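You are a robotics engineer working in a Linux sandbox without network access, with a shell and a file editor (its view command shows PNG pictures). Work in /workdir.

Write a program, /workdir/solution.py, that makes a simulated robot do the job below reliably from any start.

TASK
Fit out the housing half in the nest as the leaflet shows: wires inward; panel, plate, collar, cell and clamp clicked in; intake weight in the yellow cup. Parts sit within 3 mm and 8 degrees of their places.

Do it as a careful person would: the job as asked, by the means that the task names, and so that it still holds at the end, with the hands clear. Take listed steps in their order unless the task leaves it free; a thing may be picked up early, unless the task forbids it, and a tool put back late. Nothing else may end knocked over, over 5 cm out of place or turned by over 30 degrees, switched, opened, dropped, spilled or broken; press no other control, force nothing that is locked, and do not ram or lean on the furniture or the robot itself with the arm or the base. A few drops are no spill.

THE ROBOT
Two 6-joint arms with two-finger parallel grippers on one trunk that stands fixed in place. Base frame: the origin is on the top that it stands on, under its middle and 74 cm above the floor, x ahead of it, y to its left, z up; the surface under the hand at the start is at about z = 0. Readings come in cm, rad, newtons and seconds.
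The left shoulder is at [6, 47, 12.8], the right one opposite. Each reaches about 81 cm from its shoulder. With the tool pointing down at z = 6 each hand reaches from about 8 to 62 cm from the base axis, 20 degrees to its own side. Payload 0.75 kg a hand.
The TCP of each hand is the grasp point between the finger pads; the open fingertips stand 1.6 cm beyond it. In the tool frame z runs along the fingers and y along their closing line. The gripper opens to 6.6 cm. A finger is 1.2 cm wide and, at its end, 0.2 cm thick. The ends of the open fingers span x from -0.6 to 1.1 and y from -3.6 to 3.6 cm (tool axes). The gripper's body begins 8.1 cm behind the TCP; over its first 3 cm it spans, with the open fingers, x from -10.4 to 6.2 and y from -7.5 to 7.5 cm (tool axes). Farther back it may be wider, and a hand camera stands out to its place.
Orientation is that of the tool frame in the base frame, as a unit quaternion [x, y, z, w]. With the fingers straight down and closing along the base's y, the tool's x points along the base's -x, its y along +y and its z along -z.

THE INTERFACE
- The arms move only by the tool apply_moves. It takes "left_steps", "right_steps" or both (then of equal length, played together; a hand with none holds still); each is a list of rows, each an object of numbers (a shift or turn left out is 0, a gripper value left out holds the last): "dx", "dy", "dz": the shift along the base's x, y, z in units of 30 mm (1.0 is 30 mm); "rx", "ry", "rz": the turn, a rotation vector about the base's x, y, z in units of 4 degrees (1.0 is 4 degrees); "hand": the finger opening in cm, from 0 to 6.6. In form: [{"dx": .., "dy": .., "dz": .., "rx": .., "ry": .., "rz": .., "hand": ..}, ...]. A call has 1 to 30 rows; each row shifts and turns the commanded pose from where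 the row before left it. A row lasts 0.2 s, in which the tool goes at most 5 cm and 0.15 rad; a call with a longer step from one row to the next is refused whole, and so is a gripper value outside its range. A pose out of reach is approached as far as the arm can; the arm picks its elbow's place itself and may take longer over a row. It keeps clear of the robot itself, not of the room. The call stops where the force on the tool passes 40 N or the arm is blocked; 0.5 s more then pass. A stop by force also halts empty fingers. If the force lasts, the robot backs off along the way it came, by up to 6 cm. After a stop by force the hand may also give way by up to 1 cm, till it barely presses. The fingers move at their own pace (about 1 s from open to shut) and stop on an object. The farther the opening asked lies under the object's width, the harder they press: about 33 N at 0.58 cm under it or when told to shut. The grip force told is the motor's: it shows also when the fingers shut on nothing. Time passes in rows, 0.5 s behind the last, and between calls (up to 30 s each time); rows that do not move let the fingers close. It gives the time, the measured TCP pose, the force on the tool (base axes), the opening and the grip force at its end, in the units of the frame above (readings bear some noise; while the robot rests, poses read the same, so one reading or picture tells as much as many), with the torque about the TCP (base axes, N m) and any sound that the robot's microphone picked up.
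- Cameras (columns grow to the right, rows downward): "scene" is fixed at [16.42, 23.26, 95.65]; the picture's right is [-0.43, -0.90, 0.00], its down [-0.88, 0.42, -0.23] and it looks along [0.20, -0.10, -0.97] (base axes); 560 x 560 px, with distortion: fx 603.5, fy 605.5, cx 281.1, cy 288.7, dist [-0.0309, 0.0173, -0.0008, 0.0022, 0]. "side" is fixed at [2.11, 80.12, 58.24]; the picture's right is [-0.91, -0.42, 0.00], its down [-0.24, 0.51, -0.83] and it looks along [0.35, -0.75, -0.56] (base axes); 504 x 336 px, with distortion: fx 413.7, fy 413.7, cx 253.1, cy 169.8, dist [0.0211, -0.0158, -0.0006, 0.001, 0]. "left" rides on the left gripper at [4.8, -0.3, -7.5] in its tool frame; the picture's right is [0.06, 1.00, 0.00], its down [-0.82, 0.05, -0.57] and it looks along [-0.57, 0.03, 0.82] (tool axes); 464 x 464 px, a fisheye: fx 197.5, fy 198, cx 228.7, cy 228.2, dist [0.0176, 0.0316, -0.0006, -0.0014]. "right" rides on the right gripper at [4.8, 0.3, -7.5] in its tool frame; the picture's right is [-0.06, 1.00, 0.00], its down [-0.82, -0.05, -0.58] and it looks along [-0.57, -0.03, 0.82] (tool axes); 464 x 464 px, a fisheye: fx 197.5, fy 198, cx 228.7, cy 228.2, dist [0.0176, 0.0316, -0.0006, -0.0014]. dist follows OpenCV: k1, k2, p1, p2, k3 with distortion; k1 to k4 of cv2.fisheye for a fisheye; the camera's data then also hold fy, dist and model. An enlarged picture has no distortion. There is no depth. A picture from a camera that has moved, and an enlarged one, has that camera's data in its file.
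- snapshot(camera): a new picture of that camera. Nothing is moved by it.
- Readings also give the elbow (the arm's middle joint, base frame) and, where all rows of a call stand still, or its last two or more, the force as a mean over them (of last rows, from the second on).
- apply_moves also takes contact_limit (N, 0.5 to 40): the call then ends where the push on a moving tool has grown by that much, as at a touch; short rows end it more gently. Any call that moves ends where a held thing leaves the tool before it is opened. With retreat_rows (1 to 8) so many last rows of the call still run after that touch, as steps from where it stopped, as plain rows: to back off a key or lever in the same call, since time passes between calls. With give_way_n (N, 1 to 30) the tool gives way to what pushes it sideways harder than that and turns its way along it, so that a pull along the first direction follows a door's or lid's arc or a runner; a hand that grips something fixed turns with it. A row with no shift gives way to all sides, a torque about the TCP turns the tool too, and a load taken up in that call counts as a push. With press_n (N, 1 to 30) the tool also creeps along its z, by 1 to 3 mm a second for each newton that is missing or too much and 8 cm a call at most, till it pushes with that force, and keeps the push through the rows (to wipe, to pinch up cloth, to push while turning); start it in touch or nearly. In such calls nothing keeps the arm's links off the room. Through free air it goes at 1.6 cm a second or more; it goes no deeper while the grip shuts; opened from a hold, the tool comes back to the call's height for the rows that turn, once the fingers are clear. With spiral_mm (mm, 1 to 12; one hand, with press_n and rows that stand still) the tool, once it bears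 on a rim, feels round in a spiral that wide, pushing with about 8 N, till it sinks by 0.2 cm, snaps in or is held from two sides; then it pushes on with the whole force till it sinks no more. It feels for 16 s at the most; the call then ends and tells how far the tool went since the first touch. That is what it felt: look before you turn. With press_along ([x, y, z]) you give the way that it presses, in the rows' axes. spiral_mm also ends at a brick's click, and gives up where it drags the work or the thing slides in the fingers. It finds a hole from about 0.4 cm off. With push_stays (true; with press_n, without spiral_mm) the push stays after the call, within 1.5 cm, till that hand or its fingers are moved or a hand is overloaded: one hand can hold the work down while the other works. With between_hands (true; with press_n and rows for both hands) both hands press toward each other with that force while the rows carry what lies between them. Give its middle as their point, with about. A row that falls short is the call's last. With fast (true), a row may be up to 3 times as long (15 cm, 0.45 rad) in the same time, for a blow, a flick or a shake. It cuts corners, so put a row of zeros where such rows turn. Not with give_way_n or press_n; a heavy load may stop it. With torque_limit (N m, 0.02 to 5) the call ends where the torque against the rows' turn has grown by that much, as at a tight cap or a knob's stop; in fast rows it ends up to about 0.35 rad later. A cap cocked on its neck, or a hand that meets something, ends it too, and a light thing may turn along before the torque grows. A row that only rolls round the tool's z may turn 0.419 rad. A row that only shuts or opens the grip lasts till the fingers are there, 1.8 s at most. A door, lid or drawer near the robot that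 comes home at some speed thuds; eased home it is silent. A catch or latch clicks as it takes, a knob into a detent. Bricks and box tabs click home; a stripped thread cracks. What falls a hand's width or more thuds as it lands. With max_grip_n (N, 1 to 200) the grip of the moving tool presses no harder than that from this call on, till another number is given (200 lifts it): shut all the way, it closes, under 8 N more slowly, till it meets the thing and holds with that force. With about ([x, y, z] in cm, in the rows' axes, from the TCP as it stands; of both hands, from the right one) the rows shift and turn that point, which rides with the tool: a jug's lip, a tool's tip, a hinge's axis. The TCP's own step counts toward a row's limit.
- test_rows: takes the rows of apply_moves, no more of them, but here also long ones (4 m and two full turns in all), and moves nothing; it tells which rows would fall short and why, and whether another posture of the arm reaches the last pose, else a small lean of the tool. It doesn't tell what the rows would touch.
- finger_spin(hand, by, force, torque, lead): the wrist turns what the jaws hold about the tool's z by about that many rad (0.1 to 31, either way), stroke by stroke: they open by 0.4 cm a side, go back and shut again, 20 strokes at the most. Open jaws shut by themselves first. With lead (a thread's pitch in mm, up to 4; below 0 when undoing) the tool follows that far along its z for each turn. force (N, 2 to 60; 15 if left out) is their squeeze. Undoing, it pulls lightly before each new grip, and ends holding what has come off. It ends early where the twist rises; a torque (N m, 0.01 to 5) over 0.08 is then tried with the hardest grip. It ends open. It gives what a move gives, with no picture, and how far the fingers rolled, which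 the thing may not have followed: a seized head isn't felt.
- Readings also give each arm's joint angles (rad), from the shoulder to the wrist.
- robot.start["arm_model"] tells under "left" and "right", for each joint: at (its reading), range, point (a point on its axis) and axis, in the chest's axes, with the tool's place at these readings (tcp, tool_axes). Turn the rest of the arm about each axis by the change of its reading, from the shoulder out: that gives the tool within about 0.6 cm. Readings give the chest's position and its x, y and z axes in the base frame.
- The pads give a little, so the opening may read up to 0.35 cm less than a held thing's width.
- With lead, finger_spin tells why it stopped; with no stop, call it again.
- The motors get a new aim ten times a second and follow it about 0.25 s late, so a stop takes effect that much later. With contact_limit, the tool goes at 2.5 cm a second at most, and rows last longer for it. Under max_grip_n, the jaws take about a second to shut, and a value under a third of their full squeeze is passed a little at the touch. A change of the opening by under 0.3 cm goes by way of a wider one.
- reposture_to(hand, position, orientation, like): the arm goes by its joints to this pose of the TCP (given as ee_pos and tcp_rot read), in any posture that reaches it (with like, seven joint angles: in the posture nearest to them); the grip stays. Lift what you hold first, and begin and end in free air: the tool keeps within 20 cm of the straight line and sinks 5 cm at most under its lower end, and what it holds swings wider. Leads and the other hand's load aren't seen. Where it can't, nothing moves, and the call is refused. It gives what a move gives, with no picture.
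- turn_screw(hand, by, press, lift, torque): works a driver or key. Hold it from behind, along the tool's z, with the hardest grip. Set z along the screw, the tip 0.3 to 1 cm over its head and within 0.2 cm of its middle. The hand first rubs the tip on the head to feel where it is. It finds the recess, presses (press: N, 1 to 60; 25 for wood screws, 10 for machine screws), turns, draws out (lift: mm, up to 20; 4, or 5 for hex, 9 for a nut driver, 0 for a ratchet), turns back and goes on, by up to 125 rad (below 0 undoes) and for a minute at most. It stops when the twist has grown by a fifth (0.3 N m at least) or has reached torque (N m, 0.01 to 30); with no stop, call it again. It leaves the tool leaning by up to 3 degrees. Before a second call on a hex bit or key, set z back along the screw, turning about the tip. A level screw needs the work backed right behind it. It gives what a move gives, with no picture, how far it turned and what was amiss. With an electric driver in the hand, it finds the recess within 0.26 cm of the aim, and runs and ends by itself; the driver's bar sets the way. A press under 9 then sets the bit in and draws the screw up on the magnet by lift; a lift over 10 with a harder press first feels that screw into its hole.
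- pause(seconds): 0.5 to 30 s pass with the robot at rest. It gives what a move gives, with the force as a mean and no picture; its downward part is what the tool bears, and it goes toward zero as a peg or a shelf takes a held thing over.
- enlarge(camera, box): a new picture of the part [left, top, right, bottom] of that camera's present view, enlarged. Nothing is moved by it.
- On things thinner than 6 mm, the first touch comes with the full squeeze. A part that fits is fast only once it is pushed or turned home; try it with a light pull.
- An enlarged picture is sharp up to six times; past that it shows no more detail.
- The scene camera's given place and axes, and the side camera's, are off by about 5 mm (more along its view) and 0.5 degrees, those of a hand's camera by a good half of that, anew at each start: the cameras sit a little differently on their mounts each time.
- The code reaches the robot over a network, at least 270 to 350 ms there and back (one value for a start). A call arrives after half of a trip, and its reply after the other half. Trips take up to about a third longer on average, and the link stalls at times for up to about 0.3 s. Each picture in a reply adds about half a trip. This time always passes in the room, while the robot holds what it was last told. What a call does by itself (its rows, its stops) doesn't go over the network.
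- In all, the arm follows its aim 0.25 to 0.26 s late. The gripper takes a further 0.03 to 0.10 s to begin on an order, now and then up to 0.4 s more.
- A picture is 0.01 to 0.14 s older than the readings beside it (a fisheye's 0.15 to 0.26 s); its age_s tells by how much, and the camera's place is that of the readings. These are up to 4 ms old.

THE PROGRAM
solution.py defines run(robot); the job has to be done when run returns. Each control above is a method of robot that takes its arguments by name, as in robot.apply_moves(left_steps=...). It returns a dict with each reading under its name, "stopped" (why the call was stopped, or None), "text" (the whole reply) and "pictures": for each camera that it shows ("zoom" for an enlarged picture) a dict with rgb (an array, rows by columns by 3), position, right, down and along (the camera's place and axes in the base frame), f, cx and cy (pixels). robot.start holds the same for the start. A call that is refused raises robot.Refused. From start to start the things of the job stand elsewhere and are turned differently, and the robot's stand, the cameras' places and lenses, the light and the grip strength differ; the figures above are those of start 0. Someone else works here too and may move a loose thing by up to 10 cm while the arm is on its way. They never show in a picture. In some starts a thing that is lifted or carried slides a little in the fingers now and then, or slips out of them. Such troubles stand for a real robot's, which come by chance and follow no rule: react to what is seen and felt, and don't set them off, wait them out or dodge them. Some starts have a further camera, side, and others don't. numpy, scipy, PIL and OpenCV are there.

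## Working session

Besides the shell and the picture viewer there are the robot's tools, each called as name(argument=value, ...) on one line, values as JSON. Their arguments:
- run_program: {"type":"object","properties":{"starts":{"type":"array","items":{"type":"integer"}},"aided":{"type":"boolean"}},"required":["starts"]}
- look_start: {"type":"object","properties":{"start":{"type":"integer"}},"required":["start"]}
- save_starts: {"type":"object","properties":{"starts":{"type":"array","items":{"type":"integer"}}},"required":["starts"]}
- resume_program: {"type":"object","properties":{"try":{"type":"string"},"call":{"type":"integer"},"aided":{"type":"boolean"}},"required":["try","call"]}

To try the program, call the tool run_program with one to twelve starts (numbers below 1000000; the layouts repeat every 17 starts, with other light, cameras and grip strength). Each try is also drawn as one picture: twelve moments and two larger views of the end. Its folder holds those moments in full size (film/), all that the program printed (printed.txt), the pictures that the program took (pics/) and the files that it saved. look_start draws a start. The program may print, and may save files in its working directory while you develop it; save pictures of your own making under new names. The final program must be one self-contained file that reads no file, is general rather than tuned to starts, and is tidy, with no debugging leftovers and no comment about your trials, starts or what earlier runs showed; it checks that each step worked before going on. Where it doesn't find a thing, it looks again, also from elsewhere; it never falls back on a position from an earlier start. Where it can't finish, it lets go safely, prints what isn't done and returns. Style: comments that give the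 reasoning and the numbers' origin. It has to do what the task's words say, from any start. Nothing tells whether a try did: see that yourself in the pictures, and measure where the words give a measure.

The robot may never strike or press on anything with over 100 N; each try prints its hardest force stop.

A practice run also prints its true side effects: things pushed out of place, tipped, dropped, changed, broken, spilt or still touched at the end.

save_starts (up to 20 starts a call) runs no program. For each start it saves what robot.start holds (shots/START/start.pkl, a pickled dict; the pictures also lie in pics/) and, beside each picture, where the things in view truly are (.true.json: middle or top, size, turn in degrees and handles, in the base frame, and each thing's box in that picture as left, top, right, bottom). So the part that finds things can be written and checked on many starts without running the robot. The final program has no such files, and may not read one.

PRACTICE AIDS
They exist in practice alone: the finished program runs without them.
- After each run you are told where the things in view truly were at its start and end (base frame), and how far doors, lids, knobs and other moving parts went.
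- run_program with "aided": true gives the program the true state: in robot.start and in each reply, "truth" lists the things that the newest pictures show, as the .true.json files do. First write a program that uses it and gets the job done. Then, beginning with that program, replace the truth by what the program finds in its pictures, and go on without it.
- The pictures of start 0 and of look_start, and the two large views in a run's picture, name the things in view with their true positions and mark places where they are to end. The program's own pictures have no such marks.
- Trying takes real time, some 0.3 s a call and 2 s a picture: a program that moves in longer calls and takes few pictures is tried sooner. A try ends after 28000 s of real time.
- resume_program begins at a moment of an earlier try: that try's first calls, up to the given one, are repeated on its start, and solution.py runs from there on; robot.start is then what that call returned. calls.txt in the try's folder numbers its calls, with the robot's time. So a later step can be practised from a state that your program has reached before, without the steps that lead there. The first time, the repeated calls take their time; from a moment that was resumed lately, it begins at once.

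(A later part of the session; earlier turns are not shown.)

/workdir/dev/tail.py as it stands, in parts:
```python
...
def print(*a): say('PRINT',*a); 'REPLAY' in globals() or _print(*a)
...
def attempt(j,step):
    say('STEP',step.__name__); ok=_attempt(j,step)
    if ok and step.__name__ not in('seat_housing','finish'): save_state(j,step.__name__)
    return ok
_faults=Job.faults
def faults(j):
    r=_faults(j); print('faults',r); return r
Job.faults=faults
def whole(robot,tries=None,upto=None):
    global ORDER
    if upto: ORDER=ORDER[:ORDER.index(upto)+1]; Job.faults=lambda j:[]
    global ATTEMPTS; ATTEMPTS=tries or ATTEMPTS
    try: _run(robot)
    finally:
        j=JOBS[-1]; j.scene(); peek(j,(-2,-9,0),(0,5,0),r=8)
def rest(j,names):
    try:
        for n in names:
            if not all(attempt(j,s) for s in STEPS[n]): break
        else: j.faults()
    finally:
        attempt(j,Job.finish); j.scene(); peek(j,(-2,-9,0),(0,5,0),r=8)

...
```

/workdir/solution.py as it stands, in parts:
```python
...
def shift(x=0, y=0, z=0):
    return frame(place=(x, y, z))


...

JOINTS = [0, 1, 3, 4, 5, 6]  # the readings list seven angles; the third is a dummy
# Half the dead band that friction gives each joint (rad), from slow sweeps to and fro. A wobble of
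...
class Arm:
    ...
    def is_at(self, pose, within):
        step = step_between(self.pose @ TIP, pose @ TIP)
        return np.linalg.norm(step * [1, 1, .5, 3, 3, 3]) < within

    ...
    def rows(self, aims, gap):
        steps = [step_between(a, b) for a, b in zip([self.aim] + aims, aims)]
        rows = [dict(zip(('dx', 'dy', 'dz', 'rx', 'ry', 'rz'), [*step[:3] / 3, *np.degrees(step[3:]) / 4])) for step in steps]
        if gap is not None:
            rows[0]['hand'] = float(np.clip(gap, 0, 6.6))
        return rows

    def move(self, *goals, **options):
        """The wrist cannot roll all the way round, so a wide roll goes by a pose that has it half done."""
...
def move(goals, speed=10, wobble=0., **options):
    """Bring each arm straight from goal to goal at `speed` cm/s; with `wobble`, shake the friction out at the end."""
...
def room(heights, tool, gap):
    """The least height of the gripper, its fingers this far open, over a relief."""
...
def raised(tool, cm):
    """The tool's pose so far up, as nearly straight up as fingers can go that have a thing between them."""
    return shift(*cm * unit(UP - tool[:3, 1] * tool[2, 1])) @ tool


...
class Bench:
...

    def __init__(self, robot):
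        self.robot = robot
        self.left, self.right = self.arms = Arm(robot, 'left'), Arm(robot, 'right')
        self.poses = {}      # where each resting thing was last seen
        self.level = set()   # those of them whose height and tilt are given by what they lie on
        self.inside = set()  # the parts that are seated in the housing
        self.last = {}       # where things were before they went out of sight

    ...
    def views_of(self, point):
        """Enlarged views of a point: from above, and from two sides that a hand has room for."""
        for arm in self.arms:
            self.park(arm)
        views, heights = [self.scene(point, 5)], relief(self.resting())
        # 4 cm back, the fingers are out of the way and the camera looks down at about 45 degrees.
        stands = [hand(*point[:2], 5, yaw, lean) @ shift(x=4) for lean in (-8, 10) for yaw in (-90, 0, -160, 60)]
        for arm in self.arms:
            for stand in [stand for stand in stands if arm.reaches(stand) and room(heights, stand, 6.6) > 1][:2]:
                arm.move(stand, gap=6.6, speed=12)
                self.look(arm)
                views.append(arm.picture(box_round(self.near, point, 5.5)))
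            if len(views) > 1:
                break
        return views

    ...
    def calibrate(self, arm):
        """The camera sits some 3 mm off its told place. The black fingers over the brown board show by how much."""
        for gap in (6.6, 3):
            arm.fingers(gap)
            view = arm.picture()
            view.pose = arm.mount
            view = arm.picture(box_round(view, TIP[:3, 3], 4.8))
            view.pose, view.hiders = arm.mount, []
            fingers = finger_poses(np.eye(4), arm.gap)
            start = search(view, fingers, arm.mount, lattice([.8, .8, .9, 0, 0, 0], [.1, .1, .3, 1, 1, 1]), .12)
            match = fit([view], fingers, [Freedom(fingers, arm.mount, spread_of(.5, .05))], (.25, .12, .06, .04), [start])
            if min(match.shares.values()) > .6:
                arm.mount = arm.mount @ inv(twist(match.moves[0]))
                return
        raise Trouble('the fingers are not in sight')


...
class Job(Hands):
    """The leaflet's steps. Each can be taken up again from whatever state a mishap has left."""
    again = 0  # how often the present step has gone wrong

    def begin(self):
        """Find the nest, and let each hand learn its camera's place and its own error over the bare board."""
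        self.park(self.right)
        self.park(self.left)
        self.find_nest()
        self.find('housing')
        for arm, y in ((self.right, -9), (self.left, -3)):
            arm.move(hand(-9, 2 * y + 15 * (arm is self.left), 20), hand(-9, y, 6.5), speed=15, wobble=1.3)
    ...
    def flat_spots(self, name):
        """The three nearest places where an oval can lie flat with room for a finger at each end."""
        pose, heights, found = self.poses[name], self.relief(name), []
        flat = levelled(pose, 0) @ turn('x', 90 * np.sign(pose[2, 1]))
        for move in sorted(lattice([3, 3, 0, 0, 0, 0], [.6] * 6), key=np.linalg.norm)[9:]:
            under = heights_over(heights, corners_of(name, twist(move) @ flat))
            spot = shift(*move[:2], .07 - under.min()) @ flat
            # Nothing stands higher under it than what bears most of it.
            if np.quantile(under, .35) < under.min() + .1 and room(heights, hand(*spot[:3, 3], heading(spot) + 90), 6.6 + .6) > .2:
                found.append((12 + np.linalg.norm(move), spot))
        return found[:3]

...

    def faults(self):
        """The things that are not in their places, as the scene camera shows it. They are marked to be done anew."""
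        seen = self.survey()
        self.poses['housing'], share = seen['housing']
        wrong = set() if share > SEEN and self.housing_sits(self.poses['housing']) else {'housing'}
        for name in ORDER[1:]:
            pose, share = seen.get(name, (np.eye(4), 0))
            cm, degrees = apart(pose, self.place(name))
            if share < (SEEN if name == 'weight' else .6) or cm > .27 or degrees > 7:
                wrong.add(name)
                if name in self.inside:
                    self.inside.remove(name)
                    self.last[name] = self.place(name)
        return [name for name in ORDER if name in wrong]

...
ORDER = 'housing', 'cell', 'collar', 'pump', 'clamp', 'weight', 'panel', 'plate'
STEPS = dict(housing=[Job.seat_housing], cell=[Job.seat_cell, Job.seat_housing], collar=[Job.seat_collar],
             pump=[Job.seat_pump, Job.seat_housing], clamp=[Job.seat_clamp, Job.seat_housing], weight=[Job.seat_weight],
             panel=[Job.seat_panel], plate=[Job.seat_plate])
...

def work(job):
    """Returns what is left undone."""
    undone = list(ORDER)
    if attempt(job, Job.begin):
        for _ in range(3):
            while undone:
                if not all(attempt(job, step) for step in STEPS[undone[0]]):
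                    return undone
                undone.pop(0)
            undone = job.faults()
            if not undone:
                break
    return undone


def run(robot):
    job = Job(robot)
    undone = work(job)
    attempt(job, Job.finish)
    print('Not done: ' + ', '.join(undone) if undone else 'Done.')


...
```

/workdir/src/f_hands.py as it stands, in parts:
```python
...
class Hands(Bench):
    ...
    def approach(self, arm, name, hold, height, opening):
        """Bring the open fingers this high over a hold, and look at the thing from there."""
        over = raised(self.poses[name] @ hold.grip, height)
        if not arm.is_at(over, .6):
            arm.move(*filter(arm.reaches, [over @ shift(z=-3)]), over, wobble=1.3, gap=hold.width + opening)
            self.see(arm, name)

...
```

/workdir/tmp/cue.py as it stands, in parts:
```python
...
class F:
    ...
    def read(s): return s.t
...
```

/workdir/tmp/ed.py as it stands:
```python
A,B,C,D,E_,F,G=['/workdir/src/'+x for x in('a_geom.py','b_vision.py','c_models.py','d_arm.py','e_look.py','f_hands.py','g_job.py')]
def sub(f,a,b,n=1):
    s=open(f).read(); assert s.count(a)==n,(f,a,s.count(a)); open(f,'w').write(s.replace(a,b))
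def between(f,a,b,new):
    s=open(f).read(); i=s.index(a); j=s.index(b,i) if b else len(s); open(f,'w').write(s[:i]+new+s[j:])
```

```bash
cd /workdir && cat src/c_models.py; cat tmp/ed.py; cat S LL PL build.py
```

```text
# ---------------------------------------------------------------- the things
# All sizes are in cm, measured in close-up pictures. The nest's frame has its origin on the axis of
# the seated housing's barrel, at the height of its rim; y runs along the barrel toward the panel's
# slot and x away from the handle. Each part's own frame is turned like the nest's once it is seated.
TABLE, BOARD = -3, -2


def box(x0, x1, y0, y1, z0, z1):
    return np.array([[x, y, z] for x in (x0, x1) for y in (y0, y1) for z in (z0, z1)], float)


def rectangle(x0, x1, y0, y1):
    return [(x0, y0), (x1, y0), (x1, y1), (x0, y1)]


def rings(axis, *levels, middle=(0, 0, 0), count=24):
    """Circles round an axis, one for each (place on the axis, radius)."""
    angle = np.arange(count) * 2 * np.pi / count
    circles = [np.column_stack([np.full(count, at), r * np.cos(angle), r * np.sin(angle)]) for at, r in levels]
    return np.roll(np.vstack(circles), axis, 1) + middle


def oval(y, wide, high, angles=np.arange(48) * 7.5):
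    """The barrel's cross-section, a superellipse of power 2.5."""
    c, s = np.cos(np.radians(angles)), np.sin(np.radians(angles))
    r = (np.abs(c) ** 2.5 + np.abs(s) ** 2.5) ** -.4
    return np.column_stack([wide * r * c, np.full(len(r), y), high * r * s])


def rounded(corners, radii):
    """A polygon with its corners rounded."""
    corners, path = np.array(corners, float), []
    for i, (corner, radius) in enumerate(zip(corners, radii)):
        a, b = unit(corners[i - 1] - corner), unit(corners[(i + 1) % len(corners)] - corner)
        half = np.arccos(a @ b) / 2
        centre = corner + unit(a + b) * radius / np.sin(half)
        first, last = (corner + way * radius / np.tan(half) - centre for way in (a, b))
        path += [centre + radius * unit((1 - t) * first + t * last) for t in np.linspace(0, 1, 8 if radius else 1)]
    return path


def wall(path, top=0., thick=.19):
    """Both edges of a thin wall's top."""
    line = np.column_stack([path, np.full(len(path), top)])
    legs = unit(np.diff(line, axis=0))
    aside = np.cross(unit(np.vstack([legs[:1], legs[1:] + legs[:-1], legs[-1:]])), [0, 0, thick / 2])
    return [Line(line + aside, 'white'), Line((line - aside)[::-1], 'white')]


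def cradle_boxes():
    """The cradles on the tray: saddles with a horn at each end for the round parts, slots for the ovals."""
    boxes = [box(9.6, 12.8, y - .15, y + .15, BOARD, -1) for y in (-10.05, -8.95, 8.9, 10)]
    for x0, x1, y, top in ((9.6, 12.8, 3.6, -.3), (9.6, 12.8, -.6, -.3), (5.2, 7.2, 5.5, -.6), (5.2, 7.2, 2, -.6)):
        boxes += [box(*xs, y - .28, y + .28, BOARD, z) for xs, z in (((x0, x1), -1.25), ((x0, x0 + .3), top), ((x1 - .3, x1), top))]
    return boxes + [box(8, 9.2, *ys, BOARD, z) for ys, z in (((-7.4, -4.2), -1.25), ((-7.4, -7.1), -.6), ((-4.5, -4.2), -.6))]


def nest_model():
    # The blue stops are chamfered toward the housing: each has a foot and a narrower top.
    stops = [((3.2, 4.2, 4, 7), (.3, 0, 0, 0)), ((3.2, 4.2, -8, -5), (.3, 0, 0, 0)),
             ((-1.18, 1.18, 10.1, 11.16), (0, 0, .3, 0)), ((-1.18, 1.18, -11.16, -10.11), (0, 0, 0, -.3)),
             ((-4.18, -3.19, -3.58, -1.24), (0, -.3, 0, 0)), ((-16.08, -15.06, 4, 8), (0, -.3, 0, 0))]
    model = [Body(np.vstack([box(*foot, BOARD, -1.07), box(*np.add(foot, chamfer), -1, -.54)]), 'blue')
             for foot, chamfer in stops]
    model += [Body(box(*pad, BOARD, -1.48), 'blue') for pad in ((-5.96, -4.61, 6.44, 8.75), (-14.65, -13.71, 2.62, 8.77))]
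    model += [Body(box(*side, BOARD, -1.16), 'yellow', lambda p: p[:, 1] < -12.6)
              for side in ((-7.61, -7.24, -15.76, -12.4), (-4.73, -4.36, -15.76, -12.4), (-7.61, -4.36, -15.76, -15.39))]
    model += [Body(box(-7.55, -4.42, -15.7, -12.3, BOARD, -1.7), 'yellow', lambda p: p[:, 1] > 0)]
    model += [Body(rings(2, (BOARD, .36), (-1.72, .36), middle=(x, y, 0), count=12), 'white')
              for x in (-15.2, 3.31, 18.23) for y in (-15.81, 11.2)]
    model += [Body(piece) for piece in cradle_boxes()]
    tray = [Line([[x, y, BOARD] for x in xs], 'black') for xs, y in (((4.5, 19), -16.76), ((19, 4.5), 12.17))]
    return model + tray + [Line([[x, y, BOARD] for x, y in BOARD_RIM + BOARD_RIM[:1]], 'brown')]


def housing_model():
    model = [Line([[3.276, -1.2, 0], [3.276, 7.96, 0]], 'white')]
    for x, y0, y1 in ((3.01, -10, -1.4), (3.01, 8.16, 9.6), (-3.01, -10, -7.3), (-3.01, -4.3, .1)):
        model += wall([[x, y0], [x, y1]])
    for x in (-2.92, 2.92):                                                             # the rim's four ends
        model += [Line([[x + .17, 10.28, 0], [x - .17, 10.28, 0]], 'white'), Line([[x - .17, -10, 0], [x + .17, -10, 0]], 'white')]
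    model += wall(HANDLE) + wall(HANDLE_HOLE + HANDLE_HOLE[:1])
    for side in (-1, 1):
        model += wall([[side * 1.43, -2.17], [side * 1.43, 4.52]], -.29, .12)           # the pump's box
        model += wall([[-3.4, -5.72 + side * 1.31], [-1.85, -5.72 + side * 1.31]], 0, .1)  # the collar's seat
    model += wall([[-12.68, 6.1], [-12.68, 9.1]], -.4, .1) + wall([[-7.1, 5.9], [-7.1, 8.8]], -.4, .1)
    model += wall([[-12.6, 7.14], [-7.2, 7.14]], -.625, .1)                             # the cell's pocket
    for y in (-9.929, -9.124, 9.024, 9.9):                                              # the ribs of both slots
        arc = oval(y, 2.8, 1.52, np.arange(202, 340, 7.5))
        model += [Line(arc - [0, .06, 0], 'white'), Line((arc + [0, .06, 0])[::-1], 'white')]
    holes = ((2.396, 8.625), (-2.39, 8.625), (2.242, -.32), (2.288, -8.5), (-2.297, -8.5), (-3.79, 7.177),
             (-3.596, 1.187), (-14.08, 8.273), (-13.782, 2.178))
    model += [Body(rings(2, (-.2, .097), (-.19, .097), middle=(x, y, 0), count=10), 'dark') for x, y in holes]
    shell = (np.vstack([oval(y, 3.1, 2, np.arange(180, 361, 15)) for y in (-10, 9.9)]),
             box(-15, -3, 5.8, 9.5, -1.6, 0), box(-13, -3, .4, 2.2, -1.2, 0), box(-15, -13.3, 2, 6, -1.4, 0))
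    return model + [Body(corners, hollow=True) for corners in shell]


def clamp_model():
    """A U: its back, two legs, and two shoulders that round its inside. Shadow blurs the edge of its feet."""
    sections = [[(-1.8, 1.27), (-1.8, 1.45), (-1.65, 1.6), (1.65, 1.6), (1.8, 1.45), (1.8, 1.27)]]
    for side in (-1, 1):
        sections += [np.multiply(rectangle(1.55, 1.8, -.9, 1.45), [side, 1]), np.multiply([(1.6, -.1), (.5, 1.35), (1.6, 1.35)], [side, 1])]
    return [Body([(x, y, z) for x, z in section for y in (-.8, .8)], 'black', lambda p: p[:, 2] > -.85) for section in sections]


def finger_model(side):
    """A finger of the shut gripper in the tool's frame: its wedge, and the linkage behind it, which only hides."""
    wedge = ((1.6, (.1, 1.1), (.01, .16)), (-3, (-.61, 2.04), (.01, 2.09)))
    linkage = ((-3, (-1, 2.1), (.1, 2.2)), (-3.5, (-1, 2.1), (0, 3.1)), (-8, (-1, 2.2), (0, 3)))
    return [Body([[x, side * y, z] for z, xs, ys in levels for x in xs for y in ys], tint, lambda p: p[:, 2] > -.8)
            for levels, tint in ((wedge, 'dark'), (linkage, None))]


BOARD_RIM = [(4.24, -16.76), (4.24, 12.17), (-16.12, 12.17), (-16.12, -16.76)]
HANDLE = rounded([[-3.2, 8.82], [-14.894, 9.583], [-14.894, 1.06], [-3.2, .322]], [0, .41, 2.72, 0])
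HANDLE_HOLE = rounded([[-4.209, 1.799], [-4.209, 5.658], [-13.562, 6.064], [-13.562, 2.203]], [1.23, 1.45, 1.14, 2.08])
# The pump's intake, with the start of the blue tube. Being off the axis, it shows how the pump is rolled.
INTAKE = [Body(rings(1, (-3.2, .3), (-2.82, .3), middle=(.48, 0, .38), count=12), 'blue', lambda p: p[:, 1] > -3.1),
          Body(rings(1, (-2.7, .24), (-1.9, .24), middle=(.48, 0, .38), count=12), 'white', lambda p: abs(p[:, 1] + 2.3) < .3)]
MODELS = dict(
    nest=nest_model(),
    housing=housing_model(),
    finger=finger_model(1),
    thumb=finger_model(-1),
    palm=[Body(box(-10.4, 2, -7.5, 7.5, -11, -7.4))],
    cell=[Body(rings(0, (-2.52, .62), (-2.42, .715), (2.42, .715), (2.52, .62)), 'purple')],
    # The motor's steel mirrors what is round it, so only the white head and its black seal have sure edges.
    pump=[Body(rings(1, (-1.83, 1), (-1.6, 1.23), (4.1, 1.23)), 'white', lambda p: p[:, 1] < 1),
          Ring(rings(1, (-1.03, 1.25)), 'dark', -1), Ring(rings(1, (-.86, 1.25)), 'dark', 1),
          Body(rings(1, (-5.3, .45), (-3.5, .55), (-1.9, .26), middle=(-.33, 0, .19), count=8)), *INTAKE],
    intake=INTAKE,
    collar=[Body(rings(0, (-.85, 1.226), (.61, 1.226)), 'white'), Body(rings(0, (.61, 1.358), (.86, 1.358)), 'white')],
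    clamp=clamp_model(),
    weight=[Body(rings(1, *[(.72 * np.sin(a), .72 * np.cos(a)) for a in np.linspace(-1.4, 1.4, 9)], count=16), 'white'),
            Body(rings(1, (.5, .33), (1.45, .3), count=12), 'white', lambda p: p[:, 1] < 1.4)],
    panel=[Body(np.vstack([oval(y, 2.82, 1.71) for y in (-.285, .285)]), 'white')],
    plate=[Body(np.vstack([oval(y, 2.82, 1.71) for y in (-.233, .233)]), 'white')],
    # Only to keep clear of: the board with the tray, the leaflet that leans behind it, the other kit, and the trunk.
    room=[Body(box(*size)) for size in ((-16.12, 19.2, -16.76, 12.17, TABLE, BOARD), (19.5, 22, -50, 35, TABLE, 4),
                                        (22, 45, -50, 35, TABLE, 25), (-14, 19, -50, -20, TABLE, 4.5), (-45, -29, -17, -3, TABLE, 99))])
# The side of each oval, along its y, that has the wires.
OVALS = dict(panel=-1, plate=1)
# The tray is screwed on beside the nest; its cradles hold the wired parts like this.
CRADLES = dict(cell=shift(6.21, 3.79, -.51) @ turn('z', -90), pump=shift(11.2), collar=shift(8.76, -5.8),
               weight=shift(5.19, -14.125, -1.255), panel=shift(11.24, 9.455, -.03), plate=shift(11.2, -9.49))
# The places that the leaflet shows, in the housing's frame (the weight's is in the nest's).
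PLACES = dict(housing=shift(), cell=shift(-9.9, 8.2, -.5), pump=shift(), collar=shift(-2.44, -5.76), clamp=shift(0, 1.3),
              weight=shift(-6, -14.1, -1.27), panel=shift(0, 9.46), plate=shift(0, -9.52))
# Outlines from above, to spot things in a wide picture.
SHAPES = dict(nest=('brown', [(BOARD_RIM, 1)]),
              housing=('white', [(rectangle(-3.1, 3.1, -10, 9.9), 1), (HANDLE, 1), (HANDLE_HOLE, 0)]),
              clamp=('black', [(rectangle(-1.8, 1.8, -.8, .8), 1)]))


def attitudes(z, y, x):
    """All turns about z, then y, then x by the listed degrees."""
    return [turn('ZYX', (a, b, c)) for a in z for b in y for c in x]


# How a part may be turned after a fall of a few centimetres, from level at the heading that it had.
# Wires and tubes keep a part from swinging right round; a round part's roll does not show.
ATTITUDES = dict(cell=attitudes(range(-80, 91, 10), range(-30, 31, 10), [0]),
                 pump=attitudes(range(-140, 141, 10), [0], range(-30, 31, 10)),
                 collar=attitudes(range(-90, 91, 15), range(-90, 91, 15), [0]),
                 clamp=attitudes(range(-84, 91, 12), (-20, 0, 20), range(-110, 111, 22)),
                 weight=attitudes(range(-60, 61, 10), [0], range(-30, 31, 15)),
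                 panel=attitudes(range(-72, 73, 12), (-20, 0, 20), range(-120, 121, 15)))
ATTITUDES['plate'] = ATTITUDES['panel']


def relief(things):
    """How high these things stand over each 2 mm square of the table, out to 50 cm from the nest's origin."""
    heights, pieces = np.full((500, 500), TABLE, np.float32), []
    for name, pose in dict(things, room=np.eye(4)).items():
        for piece in MODELS[name]:
            corners = put(pose, piece.corners)
            # The housing's floor is at least 1.2 cm under its rim.
            pieces.append((corners[:, 2].max() - 1.2 * (isinstance(piece, Body) and piece.hollow), corners, piece))
    for top, corners, piece in sorted(pieces, key=lambda entry: entry[0]):
        outline = np.int32(16 * (corners[:, :2] / .2 + 250))
        if isinstance(piece, Body):
            cv2.fillConvexPoly(heights, cv2.convexHull(outline), top, shift=4)
        else:
            cv2.polylines(heights, [outline], False, top, shift=4)
    return heights


def heights_over(heights, points):
    """How high each of these points is over a relief."""
    columns, rows = np.clip(np.round(points[:, :2] / .2).astype(int) + 250, 0, 499).T
    return points[:, 2] - heights[rows, columns]


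def corners_of(name, pose):
    return put(pose, np.vstack([piece.corners for piece in MODELS[name]]))
A,B,C,D,E_,F,G=['/workdir/src/'+x for x in('a_geom.py','b_vision.py','c_models.py','d_arm.py','e_look.py','f_hands.py','g_job.py')]
def sub(f,a,b,n=1):
    s=open(f).read(); assert s.count(a)==n,(f,a,s.count(a)); open(f,'w').write(s.replace(a,b))
def between(f,a,b,new):
    s=open(f).read(); i=s.index(a); j=s.index(b,i) if b else len(s); open(f,'w').write(s[:i]+new+s[j:])
#!/bin/bash
# S run_prefix : short summary of each run
for d in /workdir/runs/$1*; do echo "== $(basename $d) $(tail -1 $d/calls.txt | cut -c1-14)"; grep -E "PRINT|press .* False|REFUSED|Error|TEXT| plan " $d/log.txt | grep -vE "heard: snap|None stops so|induced|TEXT stopped" | sed 's/  */ /g; s/\[ /[/g; s/ \]/]/g; s/PRINT //' | cut -c1-130; n=$(tail -1 $d/calls.txt | cut -d' ' -f1); python3 /workdir/tmp/tr.py $(basename $d) housing,cell,pump,collar,clamp,weight,panel,plate $((n-2)) 9999 | sed 's/ [0-9]*:/ /' | tr '\n' ';'; echo; done
#!/bin/bash
# LL run from to : compact log
d=$(ls -d /workdir/runs/$1 2>/dev/null || ls -d /workdir/runs/$1* | head -1)
/workdir/L $2 $d | awk -v n=${3:-9999} '$1<=n' | grep -v " v1 housing" | sed 's/ | nest \([0-9.]*\)\/.*/ n\1/; s/housing \([0-9.]*\)\/[0-9]* \[\([-0-9.]* [-0-9.]*\) [-0-9.]* [-0-9.]* [-0-9.]* \([-0-9.]*\)\] |/h\1[\2 \3]/; s/; the commanded pose.*//' | cut -c1-140
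#!/bin/bash
# PL run name from to: recovery log with truth
d=$(ls -d /workdir/runs/$1 2>/dev/null || ls -d /workdir/runs/$1* | head -1)
awk -v a=${3:-0} -v b=${4:-9999} '$1>=a && $1<=b' $d/log.txt | grep -E "PRINT|plan |fingers|press|v2 .*$2|REFUSED" | sed 's/  */ /g; s/\[ /[/g; s/ \]/]/g; s/PRINT //; s/ | nest \([0-9.]*\)\/.*/ n\1/; s/housing [0-9.]*\/[0-9]* \[[^]]*\] | //; s/\([0-9]\.[0-9]\)[0-9]\([] ]\)/\1\2/g; s/fit [0-9]* v2 //' | cut -c1-120
python3 /workdir/tmp/tr.py $(basename $d) $2 ${3:-0} ${4:-9999} | fold -w 2000 | cut -c1-${5:-900}
import sys,glob
src=''.join(open(f).read() for f in sorted(glob.glob('/workdir/src/*.py')))
open('/workdir/dev/lib.py','w').write(src)
if len(sys.argv)>1: open('/workdir/solution.py','w').write(src+''.join('\n\n'+open(f).read() for f in sys.argv[1:] if f!='final'))
```

```bash
cd /workdir && cp -r src src_v6 && cat > tmp/e1.py <<'EOF'
exec(open('/workdir/tmp/ed.py').read())
sub(F,'''        over = raised(self.poses[name] @ hold.grip, height)
        if not arm.is_at(over, .6):
            arm.move(*filter(arm.reaches, [over @ shift(z=-3)]), over, wobble=1.3, gap=hold.width + opening)
''','''        over, gap = raised(self.poses[name] @ hold.grip, height), min(hold.width + opening, OPEN)
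        if not arm.is_at(over, .6) or abs(arm.gap - gap) > .3:
            arm.move(*filter(arm.reaches, [over @ shift(z=-3)]), over, wobble=1.3, gap=gap)
''')
sub(D,'''JOINTS = [0''','''OPEN = 6.6  # the gripper's widest opening
JOINTS = [0''')
sub(D,'np.clip(gap, 0, 6.6)','np.clip(gap, 0, OPEN)')
sub(E_,'room(heights, stand, 6.6)','room(heights, stand, OPEN)')
sub(E_,'gap=6.6','gap=OPEN')
sub(E_,'for gap in (6.6, 3)','for gap in (OPEN, 3)')
sub(G,'6.6 + .6','OPEN + .6')
sub(G,'''    again = 0  # how often the present step has gone wrong
''','''
    def __init__(self, robot):
        super().__init__(robot)
        self.undone = list(ORDER)
        self.again = 0  # how often the present step has gone wrong
''')
sub(G,'''    def faults(self):
        """The things that are not in their places, as the scene camera shows it. They are marked to be done anew."""''',
'''    def inspect(self):
        """What is not in its place, as the scene camera shows it, is marked to be done anew."""''')
sub(G,'''        return [name for name in ORDER if name in wrong]''','''        self.undone = [name for name in ORDER if name in wrong]''')
between(G,'def work(job):',None,'''def work(job):
    """Whether the job got done and passed its inspection."""
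    if attempt(job, Job.begin):
        for _ in range(3):
            while job.undone:
                if not all(attempt(job, step) for step in STEPS[job.undone[0]]):
                    return False
                job.undone.pop(0)
            if not attempt(job, Job.inspect):
                return False
            if not job.undone:
                return True
    return False


def run(robot):
    job = Job(robot)
    done = work(job)
    attempt(job, Job.finish)
    print('Done.' if done else 'Not done: ' + ', '.join(job.undone or ['the last inspection']))
''')
T='/workdir/dev/tail.py'
sub(T,'''_faults=Job.faults
def faults(j):
    r=_faults(j); print('faults',r); return r
Job.faults=faults''','''_inspect=Job.inspect
def inspect(j):
    _inspect(j); print('faults',j.undone)
Job.inspect=inspect''')
sub(T,"Job.faults=lambda j:[]","Job.inspect=lambda j:None")
sub(T,"else: j.faults()","else: j.inspect()")
sub(T,"('seat_housing','finish')","('seat_housing','finish','inspect','<lambda>')")
EOF
python3 tmp/e1.py && cat > tmp/main.py <<'EOF'
def main(robot):
    whole(robot)
EOF
python3 build.py dev/tail.py tmp/main.py && python3 -c "import ast;ast.parse(open('solution.py').read())" && python3 -c "import solution" && du -sh runs && df -h . | tail -1; ls runs | tail -5
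```

```text
2.6G	runs
/dev/vda        252G  4.4G   77G   6% /
034_start16
034_start2
034_start3
034_start5
034_start7
```

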